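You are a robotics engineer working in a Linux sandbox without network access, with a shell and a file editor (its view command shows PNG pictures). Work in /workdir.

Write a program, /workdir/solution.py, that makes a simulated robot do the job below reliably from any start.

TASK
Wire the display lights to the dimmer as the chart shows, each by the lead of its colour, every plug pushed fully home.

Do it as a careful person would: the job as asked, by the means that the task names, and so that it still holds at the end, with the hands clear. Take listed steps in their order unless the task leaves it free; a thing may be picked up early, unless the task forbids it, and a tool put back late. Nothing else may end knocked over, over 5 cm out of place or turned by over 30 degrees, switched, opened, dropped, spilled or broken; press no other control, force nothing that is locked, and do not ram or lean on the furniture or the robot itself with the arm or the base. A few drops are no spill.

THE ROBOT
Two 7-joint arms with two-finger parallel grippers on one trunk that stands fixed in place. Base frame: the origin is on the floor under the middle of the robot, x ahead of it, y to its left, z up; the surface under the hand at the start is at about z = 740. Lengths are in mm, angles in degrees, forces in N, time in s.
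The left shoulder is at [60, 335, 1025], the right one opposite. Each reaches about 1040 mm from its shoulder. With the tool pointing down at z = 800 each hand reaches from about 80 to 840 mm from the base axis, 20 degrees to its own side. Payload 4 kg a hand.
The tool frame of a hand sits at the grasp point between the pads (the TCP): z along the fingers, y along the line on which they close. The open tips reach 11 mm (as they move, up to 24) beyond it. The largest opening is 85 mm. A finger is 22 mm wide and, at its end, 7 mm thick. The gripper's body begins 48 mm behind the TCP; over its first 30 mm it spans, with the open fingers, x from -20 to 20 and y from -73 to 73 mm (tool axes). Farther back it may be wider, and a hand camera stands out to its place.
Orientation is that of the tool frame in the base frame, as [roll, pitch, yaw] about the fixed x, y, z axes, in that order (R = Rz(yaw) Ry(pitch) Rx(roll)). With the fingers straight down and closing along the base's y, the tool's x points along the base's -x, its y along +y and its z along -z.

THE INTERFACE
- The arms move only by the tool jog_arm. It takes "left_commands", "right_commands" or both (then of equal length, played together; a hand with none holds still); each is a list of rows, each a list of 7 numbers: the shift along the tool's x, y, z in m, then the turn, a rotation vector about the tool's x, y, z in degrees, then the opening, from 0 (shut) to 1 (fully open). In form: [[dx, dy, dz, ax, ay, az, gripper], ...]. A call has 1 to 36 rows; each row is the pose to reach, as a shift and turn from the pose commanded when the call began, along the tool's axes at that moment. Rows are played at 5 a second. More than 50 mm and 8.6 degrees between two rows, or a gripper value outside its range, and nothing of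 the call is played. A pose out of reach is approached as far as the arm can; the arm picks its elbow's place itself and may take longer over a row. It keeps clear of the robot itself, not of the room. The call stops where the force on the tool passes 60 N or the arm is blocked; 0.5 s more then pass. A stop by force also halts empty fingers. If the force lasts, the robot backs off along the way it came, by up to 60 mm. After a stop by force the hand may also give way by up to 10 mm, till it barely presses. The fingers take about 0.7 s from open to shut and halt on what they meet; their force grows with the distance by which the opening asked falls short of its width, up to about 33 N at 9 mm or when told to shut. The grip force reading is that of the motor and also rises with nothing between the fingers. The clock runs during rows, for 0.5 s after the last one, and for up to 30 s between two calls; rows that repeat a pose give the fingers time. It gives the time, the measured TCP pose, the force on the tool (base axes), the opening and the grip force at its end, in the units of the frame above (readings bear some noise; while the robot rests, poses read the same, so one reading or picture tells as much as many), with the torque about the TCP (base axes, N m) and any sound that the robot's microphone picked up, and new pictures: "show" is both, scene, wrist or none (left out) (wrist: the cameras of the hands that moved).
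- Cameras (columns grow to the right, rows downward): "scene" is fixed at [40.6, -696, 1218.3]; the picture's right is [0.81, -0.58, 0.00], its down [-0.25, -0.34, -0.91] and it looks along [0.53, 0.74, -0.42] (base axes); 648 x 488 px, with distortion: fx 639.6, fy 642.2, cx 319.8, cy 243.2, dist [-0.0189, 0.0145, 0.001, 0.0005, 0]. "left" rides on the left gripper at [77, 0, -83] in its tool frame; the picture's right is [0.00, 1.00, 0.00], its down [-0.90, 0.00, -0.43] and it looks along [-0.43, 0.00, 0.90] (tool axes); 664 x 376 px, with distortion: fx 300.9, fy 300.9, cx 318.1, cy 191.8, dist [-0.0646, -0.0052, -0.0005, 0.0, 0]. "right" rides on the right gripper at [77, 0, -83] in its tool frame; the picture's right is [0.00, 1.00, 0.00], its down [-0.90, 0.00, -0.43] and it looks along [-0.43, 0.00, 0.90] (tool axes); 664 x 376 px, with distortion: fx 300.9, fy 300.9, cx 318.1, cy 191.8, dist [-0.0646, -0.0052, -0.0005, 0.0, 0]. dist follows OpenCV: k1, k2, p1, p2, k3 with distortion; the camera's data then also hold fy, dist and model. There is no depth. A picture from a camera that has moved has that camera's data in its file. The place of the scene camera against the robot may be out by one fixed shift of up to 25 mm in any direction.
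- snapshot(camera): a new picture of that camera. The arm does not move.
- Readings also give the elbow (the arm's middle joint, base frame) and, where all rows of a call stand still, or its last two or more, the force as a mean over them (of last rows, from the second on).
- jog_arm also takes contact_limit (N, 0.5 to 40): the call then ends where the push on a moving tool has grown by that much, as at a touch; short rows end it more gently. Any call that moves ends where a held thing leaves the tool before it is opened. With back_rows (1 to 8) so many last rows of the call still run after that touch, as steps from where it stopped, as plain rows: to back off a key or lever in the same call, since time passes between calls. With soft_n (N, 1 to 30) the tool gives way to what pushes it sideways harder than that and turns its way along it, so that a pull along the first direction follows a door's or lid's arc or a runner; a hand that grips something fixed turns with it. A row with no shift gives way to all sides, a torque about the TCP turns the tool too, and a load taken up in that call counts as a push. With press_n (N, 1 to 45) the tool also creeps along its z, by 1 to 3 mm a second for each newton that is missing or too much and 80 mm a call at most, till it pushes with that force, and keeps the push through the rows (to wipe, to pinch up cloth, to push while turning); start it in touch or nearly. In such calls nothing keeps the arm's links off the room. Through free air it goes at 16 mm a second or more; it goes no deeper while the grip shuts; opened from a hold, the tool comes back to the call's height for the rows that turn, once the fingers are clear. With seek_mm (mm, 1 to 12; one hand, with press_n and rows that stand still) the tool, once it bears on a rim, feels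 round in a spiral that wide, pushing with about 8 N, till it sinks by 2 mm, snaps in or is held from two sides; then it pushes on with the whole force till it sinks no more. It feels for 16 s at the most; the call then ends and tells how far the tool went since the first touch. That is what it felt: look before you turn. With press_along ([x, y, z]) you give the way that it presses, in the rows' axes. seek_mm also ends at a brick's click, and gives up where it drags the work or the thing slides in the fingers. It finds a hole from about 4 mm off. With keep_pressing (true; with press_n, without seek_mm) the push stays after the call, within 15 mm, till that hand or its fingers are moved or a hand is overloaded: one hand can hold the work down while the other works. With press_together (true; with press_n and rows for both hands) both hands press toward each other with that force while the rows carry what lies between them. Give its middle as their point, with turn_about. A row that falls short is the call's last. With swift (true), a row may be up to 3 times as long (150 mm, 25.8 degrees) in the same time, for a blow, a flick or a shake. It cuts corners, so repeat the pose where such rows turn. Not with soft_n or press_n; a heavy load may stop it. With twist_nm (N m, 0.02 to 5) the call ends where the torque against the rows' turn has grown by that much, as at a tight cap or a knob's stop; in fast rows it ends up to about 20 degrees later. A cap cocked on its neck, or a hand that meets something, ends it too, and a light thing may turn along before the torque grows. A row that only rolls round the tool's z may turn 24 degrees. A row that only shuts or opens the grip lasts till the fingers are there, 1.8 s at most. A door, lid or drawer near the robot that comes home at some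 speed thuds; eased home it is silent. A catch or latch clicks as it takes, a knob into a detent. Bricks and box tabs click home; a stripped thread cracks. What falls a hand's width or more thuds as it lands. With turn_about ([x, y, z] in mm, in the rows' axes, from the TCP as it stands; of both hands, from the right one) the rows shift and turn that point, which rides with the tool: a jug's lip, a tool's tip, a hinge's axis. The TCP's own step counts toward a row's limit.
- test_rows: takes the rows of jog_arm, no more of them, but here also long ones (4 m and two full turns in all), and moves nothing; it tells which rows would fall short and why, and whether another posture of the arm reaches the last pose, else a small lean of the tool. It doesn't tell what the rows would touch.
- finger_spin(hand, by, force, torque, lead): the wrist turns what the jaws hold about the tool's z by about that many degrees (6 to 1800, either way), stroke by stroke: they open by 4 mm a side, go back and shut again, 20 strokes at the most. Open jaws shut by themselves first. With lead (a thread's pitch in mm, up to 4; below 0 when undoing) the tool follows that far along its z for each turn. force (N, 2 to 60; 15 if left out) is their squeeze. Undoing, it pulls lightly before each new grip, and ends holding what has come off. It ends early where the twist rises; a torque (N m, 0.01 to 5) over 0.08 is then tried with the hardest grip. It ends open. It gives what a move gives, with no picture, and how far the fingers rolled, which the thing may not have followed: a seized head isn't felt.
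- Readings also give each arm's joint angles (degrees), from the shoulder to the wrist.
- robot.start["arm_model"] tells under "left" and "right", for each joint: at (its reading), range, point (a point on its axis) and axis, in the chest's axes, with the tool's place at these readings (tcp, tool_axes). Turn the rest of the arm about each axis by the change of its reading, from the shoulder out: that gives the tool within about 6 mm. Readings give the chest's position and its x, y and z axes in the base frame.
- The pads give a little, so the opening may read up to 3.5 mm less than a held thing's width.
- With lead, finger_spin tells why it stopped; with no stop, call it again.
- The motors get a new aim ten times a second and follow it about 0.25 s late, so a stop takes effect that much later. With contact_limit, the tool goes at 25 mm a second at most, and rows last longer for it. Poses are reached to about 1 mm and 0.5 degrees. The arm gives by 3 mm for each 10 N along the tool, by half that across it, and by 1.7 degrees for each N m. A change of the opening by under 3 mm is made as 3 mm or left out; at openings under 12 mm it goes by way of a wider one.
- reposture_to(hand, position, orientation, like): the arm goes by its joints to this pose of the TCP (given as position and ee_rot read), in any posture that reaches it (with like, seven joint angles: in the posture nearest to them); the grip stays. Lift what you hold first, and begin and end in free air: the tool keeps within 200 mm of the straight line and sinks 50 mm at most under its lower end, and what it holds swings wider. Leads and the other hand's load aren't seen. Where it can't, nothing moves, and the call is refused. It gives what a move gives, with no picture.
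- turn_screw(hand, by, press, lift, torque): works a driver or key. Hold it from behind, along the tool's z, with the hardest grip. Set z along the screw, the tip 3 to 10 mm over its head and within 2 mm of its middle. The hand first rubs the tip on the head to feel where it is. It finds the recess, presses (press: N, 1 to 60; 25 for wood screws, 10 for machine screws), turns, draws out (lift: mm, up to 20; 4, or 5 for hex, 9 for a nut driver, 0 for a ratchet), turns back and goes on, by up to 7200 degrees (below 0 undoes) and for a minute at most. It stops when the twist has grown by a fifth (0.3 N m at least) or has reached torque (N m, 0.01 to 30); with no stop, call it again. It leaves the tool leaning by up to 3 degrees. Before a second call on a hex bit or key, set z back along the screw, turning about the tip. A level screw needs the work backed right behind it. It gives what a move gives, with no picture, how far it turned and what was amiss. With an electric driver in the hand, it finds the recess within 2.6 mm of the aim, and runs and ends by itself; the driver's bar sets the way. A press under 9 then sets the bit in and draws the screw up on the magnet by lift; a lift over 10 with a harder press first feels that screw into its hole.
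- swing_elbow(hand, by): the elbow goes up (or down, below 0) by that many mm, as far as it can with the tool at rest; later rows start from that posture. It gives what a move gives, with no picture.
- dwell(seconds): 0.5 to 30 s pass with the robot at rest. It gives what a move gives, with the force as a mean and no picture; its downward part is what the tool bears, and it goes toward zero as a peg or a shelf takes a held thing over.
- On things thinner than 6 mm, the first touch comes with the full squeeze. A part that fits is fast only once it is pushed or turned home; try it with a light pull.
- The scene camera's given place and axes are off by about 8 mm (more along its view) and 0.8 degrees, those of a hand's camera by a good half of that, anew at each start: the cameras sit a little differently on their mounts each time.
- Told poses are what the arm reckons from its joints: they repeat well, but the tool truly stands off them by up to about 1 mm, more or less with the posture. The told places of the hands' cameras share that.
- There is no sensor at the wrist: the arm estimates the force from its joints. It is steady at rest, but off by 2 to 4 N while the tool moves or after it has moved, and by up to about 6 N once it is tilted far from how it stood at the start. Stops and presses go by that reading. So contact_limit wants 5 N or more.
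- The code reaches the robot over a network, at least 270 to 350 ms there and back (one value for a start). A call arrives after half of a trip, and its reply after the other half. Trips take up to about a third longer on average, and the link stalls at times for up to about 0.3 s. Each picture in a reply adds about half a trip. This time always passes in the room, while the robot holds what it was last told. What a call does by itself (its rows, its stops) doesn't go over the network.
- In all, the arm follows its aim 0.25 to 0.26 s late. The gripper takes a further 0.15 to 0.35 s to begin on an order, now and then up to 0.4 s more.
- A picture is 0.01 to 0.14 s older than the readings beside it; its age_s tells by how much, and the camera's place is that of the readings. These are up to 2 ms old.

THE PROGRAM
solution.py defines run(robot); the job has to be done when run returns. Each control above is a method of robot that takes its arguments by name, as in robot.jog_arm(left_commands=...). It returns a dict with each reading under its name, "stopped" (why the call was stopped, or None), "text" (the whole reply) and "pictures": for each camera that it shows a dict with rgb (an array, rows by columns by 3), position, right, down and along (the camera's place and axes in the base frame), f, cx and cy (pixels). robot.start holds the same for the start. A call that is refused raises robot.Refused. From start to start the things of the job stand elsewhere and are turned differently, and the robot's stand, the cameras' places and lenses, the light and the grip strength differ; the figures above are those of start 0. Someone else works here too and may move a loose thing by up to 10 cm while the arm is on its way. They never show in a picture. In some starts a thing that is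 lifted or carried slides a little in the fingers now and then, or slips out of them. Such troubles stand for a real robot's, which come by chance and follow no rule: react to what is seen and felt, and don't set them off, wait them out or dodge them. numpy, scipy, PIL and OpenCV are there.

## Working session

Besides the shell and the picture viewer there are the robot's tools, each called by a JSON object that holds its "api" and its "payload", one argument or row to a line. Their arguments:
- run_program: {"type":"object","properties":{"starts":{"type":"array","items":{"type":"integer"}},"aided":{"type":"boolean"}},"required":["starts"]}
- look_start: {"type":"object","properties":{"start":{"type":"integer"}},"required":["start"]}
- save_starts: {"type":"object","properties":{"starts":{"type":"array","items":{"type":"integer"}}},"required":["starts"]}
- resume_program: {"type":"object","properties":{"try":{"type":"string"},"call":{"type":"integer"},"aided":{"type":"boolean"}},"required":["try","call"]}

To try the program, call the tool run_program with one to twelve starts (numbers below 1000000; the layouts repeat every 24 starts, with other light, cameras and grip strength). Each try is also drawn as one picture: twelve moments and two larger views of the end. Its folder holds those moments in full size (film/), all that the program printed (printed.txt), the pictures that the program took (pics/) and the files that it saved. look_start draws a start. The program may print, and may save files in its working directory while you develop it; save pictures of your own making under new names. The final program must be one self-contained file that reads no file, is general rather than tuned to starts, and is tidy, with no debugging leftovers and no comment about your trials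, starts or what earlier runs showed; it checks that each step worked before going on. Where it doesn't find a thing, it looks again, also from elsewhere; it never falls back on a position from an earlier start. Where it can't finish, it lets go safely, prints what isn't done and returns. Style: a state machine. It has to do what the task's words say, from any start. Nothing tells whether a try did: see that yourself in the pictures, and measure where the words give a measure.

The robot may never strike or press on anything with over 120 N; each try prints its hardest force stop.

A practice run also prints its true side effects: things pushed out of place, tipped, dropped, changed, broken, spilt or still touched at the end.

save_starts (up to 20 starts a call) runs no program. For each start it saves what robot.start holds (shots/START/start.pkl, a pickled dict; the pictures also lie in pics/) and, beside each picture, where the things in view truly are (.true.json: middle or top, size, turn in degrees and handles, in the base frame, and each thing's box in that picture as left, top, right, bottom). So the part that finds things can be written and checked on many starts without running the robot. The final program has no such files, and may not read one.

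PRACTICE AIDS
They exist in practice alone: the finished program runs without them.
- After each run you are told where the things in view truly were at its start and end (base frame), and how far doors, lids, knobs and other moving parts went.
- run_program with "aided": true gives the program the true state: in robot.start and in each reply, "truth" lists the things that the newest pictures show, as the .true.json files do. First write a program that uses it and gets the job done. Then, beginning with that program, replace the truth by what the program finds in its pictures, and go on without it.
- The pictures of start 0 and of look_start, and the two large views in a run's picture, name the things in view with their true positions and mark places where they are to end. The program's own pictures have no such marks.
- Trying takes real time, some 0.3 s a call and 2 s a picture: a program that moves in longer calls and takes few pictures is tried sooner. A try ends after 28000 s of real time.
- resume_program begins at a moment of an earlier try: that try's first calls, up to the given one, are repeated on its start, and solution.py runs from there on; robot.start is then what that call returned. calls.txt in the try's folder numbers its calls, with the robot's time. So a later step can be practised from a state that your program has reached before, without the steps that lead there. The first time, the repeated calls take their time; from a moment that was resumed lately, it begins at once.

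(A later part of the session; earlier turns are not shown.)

View /workdir/view/a.png

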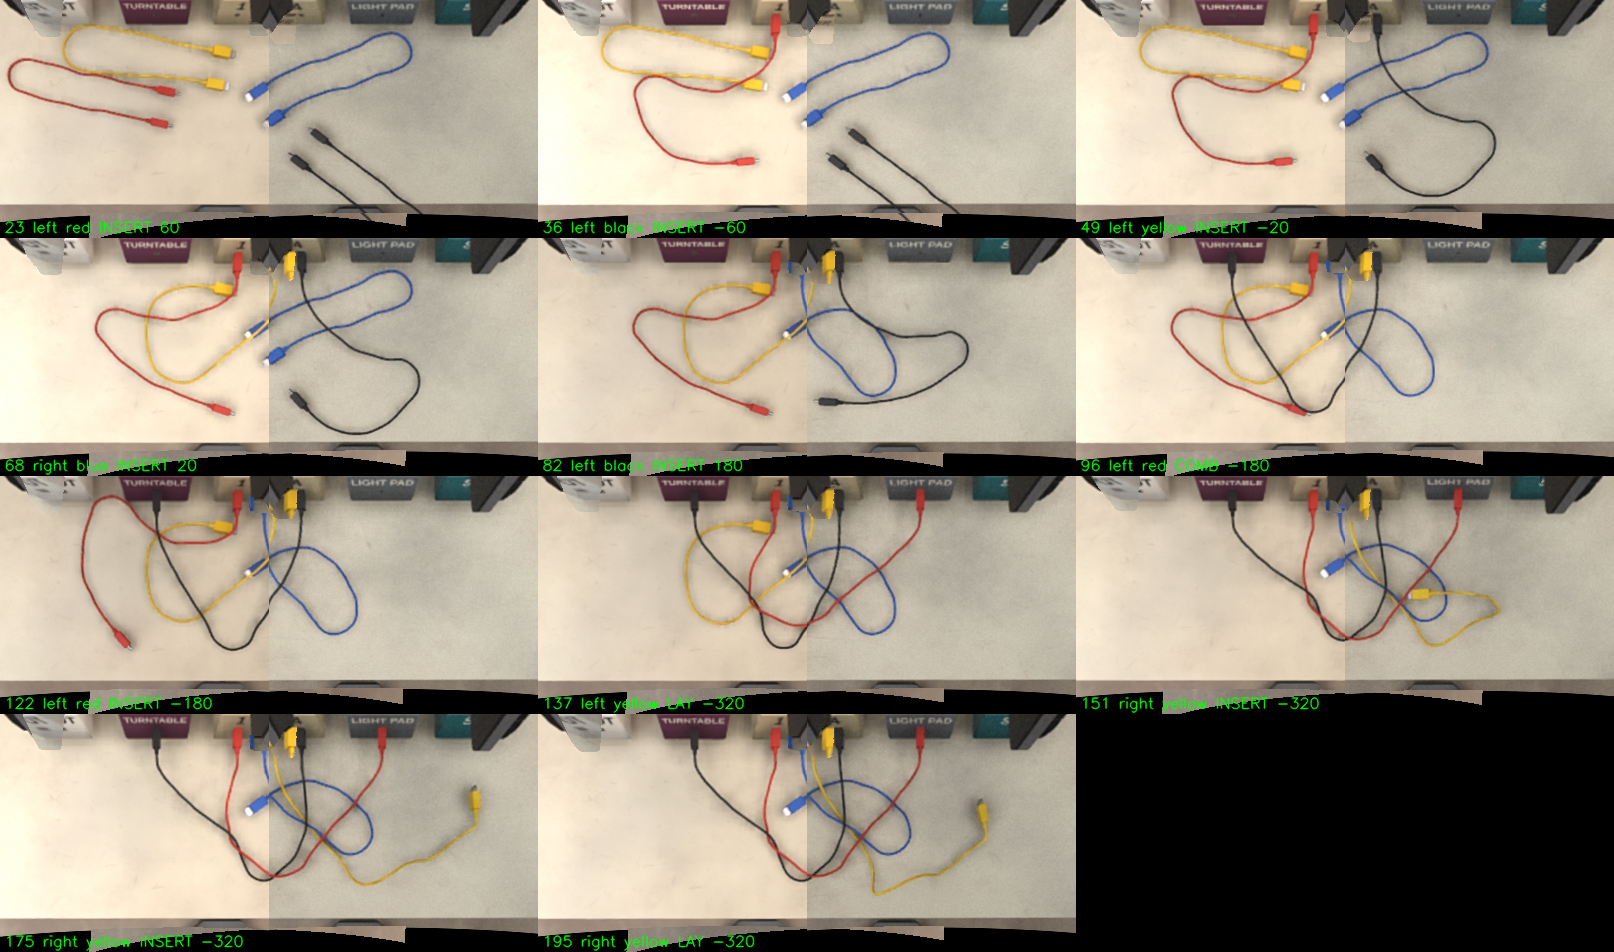

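```bash
cd /workdir && wc -l src/*.py && cat src/10_geometry.py src/50_planning.py
```

```text
  148 src/10_geometry.py
  113 src/20_pictures.py
  176 src/30_row.py
   76 src/35_chart.py
  240 src/40_plugs.py
  189 src/50_planning.py
  114 src/60_arms.py
  558 src/70_job.py
 1614 total
import itertools
from collections import Counter
from dataclasses import dataclass, field, replace
from enum import Enum, auto
from functools import cached_property, lru_cache

import cv2
import numpy as np
from scipy import ndimage
from scipy.optimize import least_squares, linear_sum_assignment
from scipy.spatial.transform import Rotation

# ---------------------------------------------------------------------------
# Geometry. Lengths are in mm, angles in degrees, forces in N.
# ---------------------------------------------------------------------------

HANDS = ("left", "right")
SIDE = {"left": 1.0, "right": -1.0}
OTHER = {"left": "right", "right": "left"}
UP = np.array([0.0, 0.0, 1.0])
TABLE = 740.0
FULL_OPENING = 85.0
SHOULDER = np.array([60.0, 335.0, 1025.0])
WRIST_BEHIND_TCP = 309.0
REACH = (270.0, 715.0)              # from shoulder to wrist, well short of the arm's ends
WRIST_MIDDLE, WRIST_RANGE = 45.0, 150.0     # the wrist turns this far to both sides of an inward heading
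CAMERA_AT = np.array([77.0, 0.0, -83.0])


def turn(axis, angle):
    cos, sin = np.cos(np.radians(angle)), np.sin(np.radians(angle))
    return np.roll([[1.0, 0.0, 0.0], [0.0, cos, -sin], [0.0, sin, cos]], "xyz".index(axis), (0, 1))


def wrap(angle):
    return (angle + 180.0) % 360.0 - 180.0


def heading(yaw):
    return turn("z", yaw)[:, 0]


def lattice(*axes):
    """All combinations of these coordinates, one to a line."""
    return np.array(list(itertools.product(*axes)), float)


def box(x, y, z):
    """The eight corners of a box, given its three ranges."""
    return lattice(x, y, z)


@dataclass(frozen=True)
class Pose:
    p: np.ndarray
    R: np.ndarray

    def __matmul__(self, other):
        return Pose(self.apply(other.p), self.R @ other.R)

    def apply(self, points):
        return np.asarray(points, float) @ self.R.T + self.p

    def local(self, points):
        return (np.asarray(points, float) - self.p) @ self.R

    def inverse(self):
        return Pose(-self.p @ self.R, self.R.T)

    def shifted(self, by):
        return Pose(self.p + by, self.R)

    def at_height(self, z):
        return self.shifted(UP * (z - self.p[2]))

    def nudged(self, step):
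        """This pose after a shift and a turn, both in its own axes."""
        return self @ Pose(np.array(step[:3], float), Rotation.from_rotvec(step[3:], degrees=True).as_matrix())

    def step_to(self, other):
        change = self.inverse() @ other
        return np.r_[change.p, Rotation.from_matrix(change.R).as_rotvec(degrees=True)]

    @property
    def yaw(self):
        return float(np.degrees(np.arctan2(self.R[1, 0], self.R[0, 0])))


def level_pose(position, yaw):
    return Pose(np.array(position, float), turn("z", yaw))


def tool_axes(yaw, lean=0.0):
    """Fingers down and the camera behind, facing along yaw; lean swings the tips ahead."""
    return turn("z", yaw) @ turn("y", 180.0 - lean)


def tool_yaw(pose):
    """The way that a tool faces, as in tool_axes."""
    return float(np.degrees(np.arctan2(-pose.R[0, 1], pose.R[1, 1])))


def camera_over(position, yaw, lean):
    """The tool's pose that puts its camera at this position."""
    axes = tool_axes(yaw, lean)
    return Pose(np.array(position, float) - axes @ CAMERA_AT, axes)


def shoulder_to_wrist(hand, pose):
    return pose.apply([0.0, 0.0, -WRIST_BEHIND_TCP]) - SHOULDER * [1.0, SIDE[hand], 1.0]


def facing(hand, pose):
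    """The tool's yaw, counted the way round that this hand's wrist turns to it."""
    middle = -SIDE[hand] * WRIST_MIDDLE
    return middle + wrap(tool_yaw(pose) - middle)


def in_reach(hand, pose, spare=0.0):
    """Whether the arm reaches this pose, with so many mm and degrees to spare."""
    return (REACH[0] + spare <= np.linalg.norm(shoulder_to_wrist(hand, pose)) <= REACH[1] - spare
            and abs(facing(hand, pose) + SIDE[hand] * WRIST_MIDDLE) <= WRIST_RANGE - spare)


def within_reach(hand, pose):
    """The nearest pose at the same height that the arm reaches with ease."""
    arm = shoulder_to_wrist(hand, pose)
    flat = np.hypot(arm[0], arm[1])
    least, most = np.sqrt(np.maximum(np.square(REACH) - arm[2] ** 2, 1.0))
    return pose.shifted(arm * [1.0, 1.0, 0.0] * (np.clip(flat, least + 1.0, most - 1.0) / flat - 1.0))


def tip_reach(opening):
    """How far the finger tips stand beyond the TCP; they swing on links 57 mm long."""
    return float(np.sqrt(57.1 ** 2 - (opening / 2 - 5.5) ** 2) - 32.7)


@lru_cache(maxsize=None)
def finger_parts(opening):
    """The convex parts of both fingers, as corner points in the tool's axes."""
    pad, tip = opening / 2, tip_reach(opening)
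    knuckle = box((-14, 14), (pad + 8, pad + 32), (tip - 58, tip - 47))
    parts = [box((-11, 11), (pad, pad + 7), (tip - 38, tip)),
             box((-8, 8), (pad + 7, pad + 14), (tip - 47, tip - 11)),
             np.r_[box((-14, 14), (pad + 2, pad + 16), (tip - 47, tip - 38)), knuckle],
             np.r_[box((-20, 20), (pad + 1, pad + 14), (tip - 56, tip - 45)), knuckle,
                   box((-20, 20), (6, 62 + opening / 8), (-85, -65))]]
    return [part * [1, side, 1] for side in (1, -1) for part in parts]
# ---------------------------------------------------------------------------
# Planning of grasps, and of places at which to lay a plug down
# ---------------------------------------------------------------------------

GRIP_SHIFT = -4.0                   # at best the pads hold a plug this far ahead of its middle
CARRY_HEIGHT = 85.0                 # of a carried plug, above the table
TURNING_ROOM = 110.0                # a hand this far from the row can turn freely
TRAIL = 120.0                       # a plug that is held by its cord is taken to trail at most this far from the fingers
GIVING, TAKING = (16.0, -15.0), (-8.0, 15.0)        # shift and lean of the two hands in a hand-over
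COMB_END = 22.0                     # a stroke along a plug ends this far past its middle


class Purpose(Enum):
    """What a hand goes down to a lead for."""
    INSERT = auto()                 # to take a plug to its socket
    HAND_OVER = auto()              # to pass a flat plug that stands on edge to the other hand, which takes it flat
    COMB = auto()                   # to push another cord off a plug
    LAY = auto()                    # to lay a plug where it can be taken better
    PRESS = auto()                  # to push a plug that is in its socket once more


@lru_cache(maxsize=None)
def gripper_points(opening):
    """Points all over the fingers, the gripper's body and its camera, in the tool's axes."""
    parts = [*finger_parts(opening), box((-45, 45), (-45, 45), (-200, -80)), box((-62, 0), (-30, 30), (-200, -100)),
             box((40, 104), (-27, 27), (-125, -58))]
    points = [a + (b - a) * share for part in parts for a, b in itertools.combinations(part, 2)
              for share in np.linspace(0, 1, 5)]
    return np.unique(np.round(points), axis=0)


def gripper_is_clear(tool, opening, row, seated):
    """Whether the gripper keeps off the table, the boxes, what stands on them, and the plugs that are home."""
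    x, y, z = row.local(tool.apply(gripper_points(opening))).T
    hits = (z < -3) | ((x > -3) & (z < 64)) | ((x > 20) & (z < 225))
    for pose in seated:
        hits |= (x > -42) & (np.abs(y - row.local(pose.p)[1]) < 11) & (np.abs(z - SOCKET_HEIGHT) < 9)
    return not hits.any()


def best_shift(plug):
    return GIVING[0] if plug.on_edge else GRIP_SHIFT


@dataclass(eq=False)
class Grasp:
    hand: str
    piece: Piece
    shift: float                    # along the piece, from its middle
    lean: float = 0.0
    about: float = 0.0              # 180 with the camera ahead of the piece
    stroke: float = 0.0             # the fingers stay open and go this far along the piece

    @property
    def opening(self):
        return self.piece.width + (14.0 if self.stroke else 10.0 if self.piece.is_plug else 12.0)

    @cached_property
    def point(self):
        return self.piece.pose.apply([self.shift, 0.0, 0.0])

    @cached_property
    def plug_pose(self):
        """The plug that is moved. Held by its cord, it is taken to trail straight ahead of the fingers."""
        pose = self.piece.pose
        return pose.shifted(pose.R[:, 0] * min(self.piece.arc, TRAIL) + UP * (PLUG_HEIGHT - self.piece.height) / 2)

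    @cached_property
    def pinched(self):
        """The area of stray cord that would come between the pads."""
        return self.piece.stray_area(self.shift, 12, self.piece.width / 2 + (1.5 if self.piece.is_plug else 6.0))

    @cached_property
    def trodden(self):
        """The area of stray cord under and between the fingers."""
        return self.piece.stray_area(self.shift, 13, self.opening / 2 + 9)

    @cached_property
    def tool(self):
        """The tool's pose: its tips just off the table, or just above a cord that lies beside the plug."""
        axes = tool_axes(self.piece.pose.yaw + self.about, self.lean)
        lowest = (finger_parts(self.piece.width)[0] @ axes.T)[:, 2].min()
        clearance = 4.5 if self.piece.is_plug and self.trodden > 8 else 1.3
        return Pose(self.point + axes[:, 2] * (clearance - self.piece.height / 2 - lowest) / axes[2, 2], axes)

    @property
    def ends(self):
        """The tool's poses at both ends of its stroke."""
        return self.tool, self.tool.shifted(self.piece.pose.R[:, 0] * self.stroke)

    @property
    def held(self):
        return self.tool.inverse() @ self.plug_pose

    @property
    def taker(self):
        """The grasp with which the other hand would take over the plug."""
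        return Grasp(OTHER[self.hand], replace(self.piece, on_edge=False), *TAKING)

    @property
    def is_in_reach(self):
        return all(in_reach(self.hand, tool) for tool in (*self.ends, self.tool.shifted(UP * CARRY_HEIGHT)))

    def reaches(self, seat):
        return in_reach(self.hand, seat @ self.held.inverse())

    def purpose(self, seat):
        """What this grasp is good for, with a plug that has to go to this seat."""
        if self.stroke:
            return Purpose.COMB
        if self.piece.is_plug and not self.about and self.pinched < 8:
            if self.piece.on_edge:
                if (self.shift, self.lean) == GIVING and self.taker.reaches(seat):
                    return Purpose.HAND_OVER
            elif GRIP_SHIFT - 5 <= self.shift <= GRIP_SHIFT and self.lean >= 0 and self.reaches(seat):
                return Purpose.INSERT
        return Purpose.LAY

    @property
    def awkwardness(self):
        if self.stroke:
            hold = abs(self.stroke) / 200 + 0.25 * (self.stroke < 0) + self.trodden / 40
        else:
            hold = abs(self.shift - best_shift(self.piece)) / 25 if self.piece.is_plug else 0.5 + self.piece.arc / 70
        bulk = self.piece.stray_area(self.shift + self.stroke / 2, 11 + abs(self.stroke) / 2, self.opening / 2 + 7, bulky=True)
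        blocked = self.trodden > 125 or bulk > 10
        return (hold + abs(self.lean) / 30 + self.about / 300 + self.pinched / 8 + self.trodden / 100 + 4.0 * blocked
                + 4.0 * max(0.8 - self.piece.score, 0.0) + 0.4 * self.piece.hangs * (SIDE[self.hand] * self.point[1] < 0))

    def likeness(self, other):
        """How much this grasp should be shunned because the other one has led to nothing."""
        if other.piece.colour != self.piece.colour or bool(other.stroke) != bool(self.stroke):
            return 0.0
        if self.stroke:
            return 0.5 + 0.5 * (other.stroke * self.stroke > 0) * (np.linalg.norm(other.piece.pose.p - self.piece.pose.p) < 30)
        distance = np.linalg.norm(other.point - self.point)
        return (distance < 26) * (0.8 + 1.0 * (distance < 8) + 0.6 * (other.hand == self.hand and other.about == self.about))


def grasps_of(piece):
    """All the ways of taking a piece, or of combing a plug that is covered, that are worth a thought."""
    ways = [(0.0, lean, 0.0) for lean in (0.0, 15.0, -15.0)]
    if piece.is_plug:
        shifts = (GRIP_SHIFT, GRIP_SHIFT - 5, 4.0, 10.0, GIVING[0], -14.0, -18.0)
        ways = [(shift, lean, 0.0) for shift in shifts for lean in (0.0, 10.0, 20.0, GIVING[1])]
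        plain = Grasp("left", piece, best_shift(piece))
        if plain.pinched >= 8 or plain.trodden > 50:
            ways += [(-way * before, lean, way * (before + COMB_END)) for way in (1, -1)
                     for before in (16.0, 23.0, 30.0, 37.0, 44.0) for lean in (0.0, 15.0, -15.0)]
    return [Grasp(hand, piece, shift, lean, about, stroke)
            for hand in HANDS for shift, lean, stroke in ways for about in (0.0, 180.0)]


def would_curl(plug, plugs, socket, sockets):
    """Whether a lead would get a loop in it: it lies smoothly if its left plug goes to its left socket."""
    leftward = sum(each.pose.R[:, 1] for each in plugs)
    left_plug = max(plugs, key=lambda each: each.pose.p @ leftward)
    return (plug is left_plug) != (socket is max(sockets, key=lambda each: each.along))


def is_handy(plug_pose, seat):
    """Whether one of the hands can take a plug from this pose straight to its seat."""
    grips = [Pose(np.array([GRIP_SHIFT, 0.0, 0.0]), tool_axes(0.0, lean)).nudged([0, 0, -20, 0, 0, 0])
             for lean in (0.0, 10.0, 20.0)]
    return any(in_reach(hand, seat @ grip) and in_reach(hand, plug_pose @ grip, spare=35.0)
               for hand in HANDS for grip in grips)


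def resting_places(now, arc, row, sockets, sights, anchors, used):
    """Poses at which to lay a held plug, the best first: near by, clear of other leads and within its lead's length.

    A plug that is held by its cord, `arc` behind it, only follows well when it is drawn straight back.
    """
    steps = lattice(np.arange(-200.0, -99.0, 20.0), np.arange(sockets[-1].along - 60, sockets[0].along + 61, 20.0),
                    (PLUG_HEIGHT / 2,), (0, 25, -25, 50, -50, 90, -90, 135, -135))
    places = places_around(row, steps + [0.0, 0.0, 0.0, now.yaw - row.yaw])
    around = lattice(np.arange(-28.0, 29.0, 3.0), np.arange(-27.0, 28.0, 3.0), (-3,))
    clutter = np.max([rate(sight.view, sight.clutter, (around, np.full(len(around), 9.0)), places)
                      for sight in sights], 0)
    moved = (places[:, :2] - now.p[:2]) @ [1, 1j] / np.exp(1j * np.radians(places[:, 3]))
    costs = clutter / 30 + np.abs(moved) / 100 + np.abs(steps[:, 3]) / 60
    if arc:
        costs += (np.abs(moved.imag) + 2 * np.maximum(moved.real + 50, 0)) * arc / 3000
    fingers = placed(np.array([[-min(arc, TRAIL), 0.0, 0.0]]), places)[:, 0]
    costs += sum(np.maximum(np.linalg.norm(fingers - pose.p, axis=1) - 0.72 * (LEAD_LENGTH - arc), 0) / 4 for pose in anchors)
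    costs += sum(1.0 * (np.linalg.norm(places[:, :3] - pose.p, axis=1) < 30) for pose in used)
    return [pose_at(place) for place in places[np.argsort(costs)[:600]]]
```

```bash
cd /workdir && cat src/60_arms.py && cat dev/main.py dev/ex11.py dev/recorder.py tools/mk.sh
```

```text
# ---------------------------------------------------------------------------
# The arms
# ---------------------------------------------------------------------------

WORKING_POSTURE = [-40.0, 22.0, -70.0, 88.0, -160.0, -85.0, -25.0]


class Arms:
    """Moves the hands by poses in the base frame and keeps the newest readings."""

    def __init__(self, robot):
        self.robot, self.reply = robot, robot.start
        self.openings = {hand: FULL_OPENING for hand in HANDS}
        self.mounts = {hand: level_pose(np.zeros(3), 0.0) for hand in HANDS}
        self.views, self.heard = {}, set()

    def pose(self, hand):
        axes = Rotation.from_euler("xyz", self.reply[hand + "_ee_rot"], degrees=True).as_matrix()
        return Pose(np.array(self.reply[hand + "_position"], float), axes)

    def width(self, hand):
        return float(self.reply[hand + "_gripper_width"])

    def joints(self, hand):
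        return np.array(self.reply[hand + "_joint angles"], float)

    def is_at(self, hand, pose, distance=3.0, angle=3.0):
        step = self.pose(hand).step_to(pose)
        return np.linalg.norm(step[:3]) < distance and np.linalg.norm(step[3:]) < angle

    def call(self, control, **orders):
        """Calls one of the robot's controls; tells whether it ran to its end."""
        try:
            self.reply = reply = getattr(self.robot, control)(**orders)
        except self.robot.Refused:
            return False
        self.heard |= {sound for sound in ("snap", "pop") if sound in str(reply.get("heard"))}
        for hand, picture in (reply.get("pictures") or {}).items():
            if hand in HANDS:
                self.views[hand] = View(picture, hand, self.pose(hand), self.width(hand), self.mounts)
        return not reply.get("stopped")

    def rows(self, hand, poses):
        steps = [self.pose(hand).step_to(pose) for pose in poses]
        opening = self.openings[hand] / FULL_OPENING
        return [[*map(float, step[:3] / 1000), *map(float, step[3:]), opening] for step in steps]

    def path(self, hand, waypoints, stride):
        """Poses from the present one through the waypoints, close enough together for rows."""
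        poses, here = [], self.pose(hand)
        for waypoint in waypoints:
            swing = facing(hand, waypoint) - facing(hand, here)
            rest = Rotation.from_matrix(here.R.T @ turn("z", -swing) @ waypoint.R).as_rotvec()
            angle = abs(swing) + np.degrees(np.linalg.norm(rest))
            count = int(max(np.linalg.norm(waypoint.p - here.p) / stride, angle / 7.8)) + 1
            poses += [Pose(here.p + (waypoint.p - here.p) * share,
                           turn("z", swing * share) @ here.R @ Rotation.from_rotvec(rest * share).as_matrix())
                      for share in np.arange(1, count + 1) / count]
            here = waypoint
        return poses

    def move(self, stride=45.0, look=False, limit=None, **waypoints):
        """Takes one or both hands through their waypoints; tells whether nothing stopped them."""
        paths = {hand: self.path(hand, poses, stride) for hand, poses in waypoints.items()}
        length = max(map(len, paths.values())) + 1
        paths = {hand: poses + poses[-1:] * (length - len(poses)) for hand, poses in paths.items()}
        for first in range(0, length, 22):
            orders = {hand + "_commands": self.rows(hand, poses[first:first + 22]) for hand, poses in paths.items()}
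            if limit:
                orders["contact_limit"] = limit
            if look and first + 22 >= length:
                orders["show"] = "wrist"
            if not self.call("jog_arm", **orders):
                return False
        return True

    def go(self, hand, *waypoints, **options):
        return self.move(**{hand: waypoints}, **options)

    def feel(self, hand, goal, force, stride):
        """Goes toward a pose until the tool meets something with this force, and leaves no push on it."""
        if self.go(hand, goal, stride=stride, limit=force):
            here = self.pose(hand)
            if np.linalg.norm(here.p - goal.p) > 3.0:
                self.go(hand, here.shifted(here.p - goal.p))

    def tow(self, hand, *waypoints, force):
        """Carries a lead along; where it is caught, the hand goes back a little to leave it slack."""
        start = self.pose(hand)
        if self.go(hand, *waypoints, limit=force):
            return True
        back = start.p - self.pose(hand).p
        self.go(hand, self.pose(hand).shifted(back * 20.0 / max(np.linalg.norm(back), 20.0)), stride=10.0)
        return False

    def stay(self, hand, **options):
        """Rows that stand still, for the fingers to move or for a press."""
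        rows = [[0.0] * 6 + [self.openings[hand] / FULL_OPENING]] * 4
        return self.call("jog_arm", **{hand + "_commands": rows}, **options)

    def set_opening(self, hand, opening):
        self.openings[hand] = opening
        self.stay(hand)

    def in_working_posture(self, hand):
        joints = self.joints(hand)
        return joints[1] > 0 and joints[2] < 30 and joints[4] < 0 and joints[5] < 0

    def take_working_posture(self, hand, pose):
        """Goes to this pose with the elbow out and the wrist turned over, so that the tool can turn both ways."""
        angles = Rotation.from_matrix(pose.R).as_euler("xyz", degrees=True)
        self.call("reposture_to", hand=hand, position=pose.p.tolist(), orientation=angles.tolist(), like=WORKING_POSTURE)



class DevJob(Job):
    def survey(self):
        if self.arms.reply['time']>1000 and not all(s.filled for s in self.sockets): return self.finish
        return super().survey()
def run(robot):
    robot=_Recorder(robot); job=DevJob(robot)
    try: job.run()
    finally:
        print({k:v for k,v in job.tries.items() if k in ('survey','lay_down','give_up_grasp','withdraw','inspect','reseat','roll','measure_sockets','read_chart')})
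        robot.save(); _pk.dump(((job.row.p,job.row.R) if job.row else None,{h:(m.p,m.R) for h,m in job.arms.mounts.items()},[(s.kind,s.along) for s in job.sockets]),open('cal2.pkl','wb'))

class FullJob(Job):
    cap=1000
    def survey(self):
        if self.arms.reply['time']>self.cap and not all(s.filled for s in self.sockets): return self.finish
        return super().survey()
class DevJob(FullJob):
    cap=750
    def loose_plugs(self,sights,colour):
        return [replace(p,on_edge=True) if p.width==12 and self.tries['hand_over']<4 else p for p in super().loose_plugs(sights,colour)]
    def grip(self):
        p=self.move.grasp.piece
        if p.width==12 and p.on_edge:
            p.on_edge=False; r=super().grip(); p.on_edge=True; return r
        return super().grip()
def run(robot):
    robot=_Recorder(robot); job=(DevJob if any(np.linalg.norm(np.array(robot.start['left_position'])-p)<3 for p in ([498.8, 216.8, 1047.0],[428.9, 165.7, 1066.0])) else FullJob)(robot)
    try: job.run()
    finally:
        print({k:v for k,v in job.tries.items() if k in ('survey','haul','comb','hand_over','lay_down','give_up_grasp','withdraw','inspect','reseat')})
        robot.save(); _pk.dump(((job.row.p,job.row.R) if job.row else None,{h:(m.p,m.R) for h,m in job.arms.mounts.items()},[(s.kind,s.along) for s in job.sockets]),open('cal2.pkl','wb'))


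# ---- development only: records every call and reply ----
import pickle as _pk, time as _tm
class _Recorder:
    def __init__(s, robot):
        s._r = robot; s.Refused = robot.Refused; s.log = []; s.notes=[]; s.n=0
        s.start = robot.start; s._keep('start', {}, robot.start)
    def _keep(s, name, kw, reply):
        r = dict(reply); pics = {}
        for c, p in (r.get('pictures') or {}).items():
            p = dict(p); p['png'] = cv2.imencode('.png', np.asarray(p.pop('rgb')), [cv2.IMWRITE_PNG_COMPRESSION,1])[1]; pics[c] = p
        r['pictures'] = pics; r['_call'] = (name, kw); r['_n']=s.n; s.log.append(r)
    def __getattr__(s, name):
        def call(**kw):
            s.n+=1
            try: reply = getattr(s._r, name)(**kw)
            except s.Refused as e:
                s.notes.append((len(s.log)-1,'REFUSED %s %s'%(name,e))); raise
            s._keep(name, kw, reply); return reply
        return call
    def note(s,*a): s.notes.append((len(s.log)-1,' '.join(str(v) for v in a)))
    def save(s):
        _pk.dump(s.log, open('log.pkl', 'wb'))
        open('notes.txt','w').write(''.join('%d %s\n'%n for n in s.notes))
#!/bin/sh
cd /workdir && cat src/*.py dev/recorder.py ${1:-dev/main.py} > solution.py && python -m py_compile solution.py && rm -rf __pycache__
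```

```bash
cd /workdir && sed -n 1,300p src/70_job.py
```

```text
# ---------------------------------------------------------------------------
# The job, as a state machine: each state is a method that returns the next.
# ---------------------------------------------------------------------------

TRAVEL_HEIGHT = TABLE + 225.0       # of an empty hand's TCP: above all that stands in the row
HOVER = 70.0                        # of the last look before a grasp, above it
SEATED = 14.0                       # from the row's front to the middle of a plug that is home
RUN_UP = 17.0                       # a push begins this far from home
TOUCH, SNAG = 8.0, 14.0             # forces at which the fingers have met something, and a carried lead is caught
EMPTY = 0.6                         # shut fingers that read less than this hold nothing
PUSHES = (28.0, 40.0)
HAULS = ((SNAG, ((0, 25), (0, 50), (0, 72), (60, 45), (62, 10))),     # force, and angles sideways and upward
         (22.0, ((25, 20), (50, 25), (62, 35), (62, 10))))
SPAN = 385.0                        # between its plugs, a lead hangs just clear of the table
MOST_ROUNDS = 45


@dataclass(eq=False)
class Move:
    """What is to be done with one plug, and the socket that it is meant for."""
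    grasp: Grasp
    socket: Socket
    purpose: Purpose
    held: Pose = None               # the plug, in the tool's axes
    width: float = 0.0              # of what the fingers shut on

    @property
    def hand(self):
        return self.grasp.hand

    def tool_for(self, plug_pose):
        return plug_pose @ self.held.inverse()


class Job:
    def __init__(self, robot):
        self.arms = Arms(robot)
        self.row, self.depth, self.row_views, self.sockets, self.wiring = None, 0.0, [], [], {}
        self.sights, self.pieces, self.buried, self.move, self.doubtful = [], [], Counter(), None, {}
        self.tries, self.failed_grasps, self.used_places, self.on_edge = Counter(), [], [], {}

    def note(self, *words):
        getattr(self.arms.robot, "note", lambda *a: None)(*words)

    def run(self):
        state = self.take_posture
        while state:
            self.tries[state.__name__] += 1
            self.note("STATE", state.__name__)
            state = state()

    # ----- getting to know the room -----

    def take_posture(self):
        places = [(420, 300, 1080, 0), (450, 335, 1120, -20), (400, 250, 1060, -30), (380, 380, 1100, 20)]
        x, y, z, yaw = places[(self.tries["take_posture"] - 1) % len(places)]
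        poses = {hand: Pose(np.array([x, SIDE[hand] * y, z], float), tool_axes(SIDE[hand] * yaw)) for hand in HANDS}
        self.arms.move(**{hand: [pose] for hand, pose in poses.items()})
        for hand in HANDS:
            if not self.arms.in_working_posture(hand):
                self.arms.take_working_posture(hand, poses[hand])
        if all(map(self.arms.in_working_posture, HANDS)):
            return self.survey if self.wiring else self.locate_row
        return self.take_posture if self.tries["take_posture"] < 16 else self.finish

    def locate_row(self):
        x, y, lean = [(360, 190, 12), (300, 250, 10), (440, 160, 15)][self.tries["locate_row"] - 1]
        self.arms.move(look=True, **{hand: [camera_over([x, SIDE[hand] * y, 1150], 0, lean)] for hand in HANDS})
        self.row = find_row(self.arms.views.values())
        if self.row:
            return self.measure_sockets
        return self.locate_row if self.tries["locate_row"] < 3 else self.finish

    def measure_sockets(self):
        again = self.tries["measure_sockets"] - 1
        distance, drop = 215 + 25 * again, 42 - 3 * again
        for hand in HANDS:
            side = SIDE[hand]
            self.park(OTHER[hand])
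            for along, yaw, lean in ((400, 0, 22), (280, 0, 22), (150, 0, 22), (130, -32, 18), (60, 32, 18), (10, 0, 10)):
                aim = self.row.apply([0.0, side * (along + 45 * again), SOCKET_HEIGHT])
                yaw = self.row.yaw + side * yaw
                sight = turn("z", yaw) @ turn("y", drop + (22 - lean) * 0.8)[:, 0]
                self.row_views.append(self.look(hand, aim - distance * sight, yaw, lean))
        self.row, self.sockets = measure_row(self.row, self.row_views, self.arms.mounts)
        self.note("row", self.row.p.round(1), round(self.row.yaw, 2), [(s.kind[0], round(float(s.along), 1), len(s.sightings)) for s in self.sockets])
        if len(self.sockets) == 8:
            return self.read_chart
        return self.measure_sockets if again < 2 else self.finish

    def read_chart(self):
        views = [("right", -80, -30, 450, 28), ("left", -80, 30, 450, 28), ("right", -40, -110, 400, 35),
                 ("left", -40, 110, 400, 35), ("right", -130, 0, 400, 38), ("left", -130, 0, 500, 22)]
        hand, ahead, aside, height, lean = views[self.tries["read_chart"] - 1]
        self.park(OTHER[hand])
        view = self.look(hand, self.row.apply([ahead, self.middle + aside, height]), self.row.yaw, lean)
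        wiring, match = read_wiring(view, self.row, self.sockets)
        self.note("chart", round(match, 2), {c: [round(s.along - self.middle) for s in ss] for c, ss in wiring.items()})
        if match > 0.8 - 0.03 * (self.tries["read_chart"] - 1):
            self.wiring = wiring
            return self.survey
        return self.read_chart if self.tries["read_chart"] < len(views) else self.finish

    # ----- one plug after the other -----

    def survey(self):
        """Looks over the whole table with both hands, and from another place after each setback."""
        if self.tries["survey"] > MOST_ROUNDS:
            return self.finish
        if all(socket.filled for socket in self.sockets) or "pop" in self.arms.heard:
            return self.inspect
        back, apart = [(195, 170), (140, 200), (240, 165), (180, 280)][self.tries["setback"] % 4]
        self.arms.openings.update(left=FULL_OPENING, right=FULL_OPENING)
        self.arms.move(look=True, **{hand: [within_reach(hand, camera_over(
            self.row.apply([-back, self.middle + SIDE[hand] * apart, 370.0]), self.row.yaw, -9))] for hand in HANDS})
        if not all(map(self.arms.in_working_posture, HANDS)):
            return self.take_posture
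        self.depth = max(self.depth, table_depth(self.arms.views.values(), self.row))
        self.find_leads([self.sight(hand) for hand in HANDS])
        self.note("buried", dict(self.buried))
        self.note("plugs", " ".join("%s %d,%d,%d %.2f" % (p.colour[:3], *p.pose.p[:2], p.pose.yaw, p.score) for p in self.pieces if p.is_plug))
        return self.choose

    def choose(self):
        self.move = self.best_move(self.pieces)
        if self.move is None:
            self.tries["setback"] += 1
            return self.inspect
        self.tries["approach"] = self.tries["anew"] = 0
        return self.approach

    def approach(self):
        """Hovers over the piece and looks again: it may lie otherwise than it seemed, or have been moved."""
        arms, hand, piece = self.arms, self.move.hand, self.move.grasp.piece
        grasp = self.move.grasp
        self.note("move", hand, piece.colour, piece.pose.p[:2].round(), round(piece.pose.yaw), "arc", piece.arc, "shift", grasp.shift, "lean", grasp.lean, "about", grasp.about, "pin", grasp.pinched, "trod", grasp.trodden, "for", self.move.purpose.name, round(self.move.socket.along - self.middle))
        if not self.hover():
            return self.give_up_grasp
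        sight = self.sight(hand)
        if piece.is_plug:
            seen = [plug for plug in self.loose_plugs([sight], piece.colour)
                    if np.linalg.norm(plug.pose.p - piece.pose.p) < 30][:1]
            seen += [part for plug in seen for part in follow_cord([sight], plug, 100.0)[::2]]
        else:
            seen = sight.cord_near(piece)
        self.note("seen", len(seen), [(p.pose.p.round(1).tolist(), round(p.pose.yaw, 1), round(p.score, 2)) for p in seen[:1]])
        move = self.best_move(seen, planned=self.move)
        if move is None:
            return self.give_up_grasp
        self.move = move
        leeway = (24.0 if move.purpose in (Purpose.LAY, Purpose.COMB) else 12.0) * self.tries["approach"] ** 0.5
        if move.hand == hand and arms.is_at(hand, move.grasp.tool.shifted(UP * HOVER), leeway, leeway):
            return self.descend
        return self.approach if self.tries["approach"] < 3 else self.give_up_grasp

    def descend(self):
        """Lowers the fingers to both sides of the piece."""
        arms, move = self.arms, self.move
        hand, grasp, tool = move.hand, move.grasp, move.grasp.tool
        arms.openings[hand] = grasp.opening
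        arms.go(hand, tool.shifted(UP * 22))
        arms.feel(hand, tool, TOUCH, stride=4.5)
        self.note("grip", "arc", grasp.piece.arc, "shift", grasp.shift, "lean", grasp.lean, "pin", grasp.pinched, "trod", grasp.trodden, "for", self.move.purpose.name, "short", round(arms.pose(hand).p[2] - tool.p[2], 1))
        if not arms.is_at(hand, tool, 4.5, 4.0):
            return self.give_up_grasp
        return self.comb if move.purpose is Purpose.COMB else self.grip

    def comb(self):
        """Draws the open fingers along a plug, which pushes off a cord that lies across it."""
        arms, hand, grasp = self.arms, self.move.hand, self.move.grasp
        start, stroke = arms.pose(hand), grasp.piece.pose.R[:, 0] * grasp.stroke
        arms.feel(hand, start.shifted(stroke), TOUCH, stride=5.0)
        eased = start.shifted(0.8 * (arms.pose(hand).p - start.p))
        arms.go(hand, eased, eased.shifted(UP * 35), stride=15.0)
        self.failed_grasps.append(grasp)
        return self.take_anew(replace(grasp, shift=GRIP_SHIFT, stroke=0.0))

    def grip(self):
        """Shuts the fingers, and tells by their width what they hold."""
        arms, move = self.arms, self.move
        hand, grasp, piece = move.hand, move.grasp, move.grasp.piece
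        move.held = grasp.tool.at_height(arms.pose(hand).p[2]).inverse() @ grasp.plug_pose
        arms.set_opening(hand, 0.0)
        move.width = arms.width(hand)
        self.note("gripped", move.width)
        if not piece.is_plug:
            return (self.haul if piece.hangs else self.lift) if EMPTY < move.width < 6.0 else self.give_up_grasp
        flat, narrow = (abs(move.width - width) < 1.3 for width in (piece.width, PLUG_HEIGHT))
        if move.purpose is Purpose.PRESS:
            move.socket.filled = move.width > CORD_WIDTH + 3
            return self.push if flat else self.give_up_grasp
        self.on_edge[piece.colour] = [piece.pose] if narrow and not flat else []
        if (flat or narrow) and piece.on_edge == flat:
            arms.set_opening(hand, grasp.opening)
            arms.go(hand, arms.pose(hand).shifted(UP * 35), stride=15.0)
            return self.take_anew(grasp)
        if not (flat or narrow):
            aslant = piece.width > PLUG_HEIGHT and grasp.pinched < 8 and piece.width < move.width < piece.width + 5.0
            if not aslant:
                return self.give_up_grasp
            move.purpose = Purpose.LAY
        return self.lift

    def give_up_grasp(self):
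        self.note("give up", self.arms.reply["stopped"])
        self.failed_grasps.append(self.move.grasp)
        self.tries["setback"] += 1
        self.let_go()
        self.retreat(OTHER[self.move.hand])
        return self.survey

    def haul(self):
        """Draws a hanging plug onto the table: its cord is raised over the lead's other plug and laid down to one side."""
        arms, hand, grasp = self.arms, self.move.hand, self.move.grasp
        start, seat = arms.pose(hand), self.seated(self.wiring[grasp.piece.colour])[0]
        radius = 0.85 * np.linalg.norm(grasp.point - seat.p)
        self.note("haul", round(radius))
        force, route = HAULS[(self.tries["haul"] - 1) % len(HAULS)]
        way = [seat.apply(radius * turn("z", 180.0 - SIDE[hand] * swing) @ turn("y", -rise)[:, 0]) for swing, rise in route]
        self.failed_grasps.append(grasp)
        arms.tow(hand, *[within_reach(hand, start.shifted(point - grasp.point)) for point in way], force=force)
        arms.feel(hand, self.off_the_row(arms.pose(hand)).at_height(start.p[2] + 5.0), TOUCH, stride=5.0)
        return self.release

    def lift(self):
        """Draws the plug out from under whatever lies on its front, and raises it clear of the other leads."""
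        arms, move = self.arms, self.move
        grasp, start, laying = move.grasp, arms.pose(move.hand), move.purpose is Purpose.LAY
        draw = 0.0 if grasp.shift > 0 else 35.0 if laying else 15.0
        drawn = start.shifted(UP * 5 - grasp.piece.pose.R[:, 0] * draw)
        if not gripper_is_clear(drawn, grasp.opening, self.row, self.seated(self.sockets)):
            drawn = start.shifted(UP * 5)
        lifted = self.off_the_row(drawn.shifted(UP * ((38.0 if laying else CARRY_HEIGHT) - 11.0)))
        if arms.tow(move.hand, drawn, lifted, force=SNAG) and self.is_holding() and not laying:
            return self.carry if move.purpose is Purpose.INSERT else self.hand_over
        return self.lay_down

    def hand_over(self):
        """The hands meet at a right angle about the plug, so that the second one gets it by its narrow sides."""
        arms, move, taker = self.arms, self.move, self.move.grasp.taker
        meeting = self.row @ level_pose([-140.0, self.row.local(np.zeros(3))[1], 200.0], 0.0)
        given, taken = (meeting.nudged([0, 0, 0, -45.0 * SIDE[hand], 0, 0]) for hand in (move.hand, taker.hand))
        offered = move.tool_for(given.nudged([0, 0, (PLUG_HEIGHT - taker.piece.width) / 2, 0, 0, 0]))
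        if not (arms.tow(move.hand, offered, force=SNAG) and self.is_holding() and arms.is_at(move.hand, offered)):
            return self.lay_down
        passed = Move(taker, move.socket, Purpose.INSERT, taker.held, taker.piece.width)
        tool = passed.tool_for(taken)
        arms.openings[taker.hand] = taker.opening
        arms.go(taker.hand, tool.nudged([0, 0, -120, 0, 0, 0]), tool.nudged([0, 0, -30, 0, 0, 0]), look=True)
        arms.feel(taker.hand, tool, TOUCH, stride=4.5)
        self.note("met", tool.step_to(arms.pose(taker.hand)).round(1), offered.step_to(arms.pose(move.hand)).round(1), arms.reply["stopped"], arms.joints("left"), arms.joints("right"))
        if arms.is_at(taker.hand, tool):
            arms.set_opening(taker.hand, 0.0)
        self.note("taken", arms.width(taker.hand))
        self.move, spare = (passed, move) if abs(arms.width(taker.hand) - passed.width) < 1.3 else (move, passed)
        arms.set_opening(spare.hand, spare.grasp.opening)
        arms.go(spare.hand, arms.pose(spare.hand).nudged([0, 0, -120, 0, 0, 0]), stride=20.0)
        self.park(spare.hand)
        arms.go(self.move.hand, self.move.tool_for(meeting))
        return self.carry if self.move is passed and self.is_holding() else self.lay_down

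    def carry(self):
        """Takes the plug to its socket. A lead whose other end is home is raised, so that it sweeps nothing along."""
        hand, way = self.move.hand, [self.before_socket()]
        for anchor in self.seated(self.wiring[self.move.grasp.piece.colour]):
            bend = (anchor.p + self.seat(self.move.socket).p) / 2 - self.row.R[:, 0] * 200.0
            over = self.off_the_row(self.arms.pose(hand)), Pose(bend, way[0].R)
            way = [self.aloft(hand, pose, anchor) for pose in over] + way
        if self.arms.tow(hand, *way, force=SNAG) and self.is_holding():
            self.tries["search"] = 0
            return self.align
        return self.lay_down

    def align(self):
        """Brings the plug down in front of its socket."""
        arms, hand = self.arms, self.move.hand
        if arms.go(hand, self.tool_at(45.0).shifted(UP * 12), self.tool_at(RUN_UP + 1), stride=20.0):
            arms.go(hand, self.tool_at(RUN_UP))
        return self.push if self.is_holding() and arms.is_at(hand, self.tool_at(RUN_UP)) else self.withdraw

    def push(self):
        """Pushes the plug in until it snaps home; harder if it has entered but not snapped."""
        arms, hand = self.arms, self.move.hand
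        arms.heard.discard("snap")
        for force in PUSHES:
            arms.feel(hand, self.tool_at(-force), force, stride=(self.gap() + force) / 20)
            self.note("pushed", force, "gap", round(self.gap(), 1), "off", self.row.R.T.dot(arms.pose(hand).p - self.tool_at(0).p).round(1), sorted(arms.heard), arms.reply["stopped"] and arms.reply["stopped"][:30], arms.reply[hand + "_force"])
            if self.has_snapped() or self.gap() > 7.0 or not self.is_holding():
                break
        if self.has_snapped() or self.move.purpose is Purpose.PRESS:
            self.move.socket.filled = True
            return self.release
        return self.search if self.is_holding() and not self.tries["search"] else self.withdraw

    def search(self):
        """Feels round for the socket's mouth with the plug's tip."""
        arms, hand = self.arms, self.move.hand
        arms.go(hand, self.tool_at(RUN_UP), stride=5.0)
        arms.feel(hand, self.tool_at(-5.0), 6.0, stride=2.0)
        arms.stay(hand, press_n=PUSHES[-1], press_along=(self.row.R[:, 0] @ arms.pose(hand).R).tolist(), seek_mm=5.0)
```

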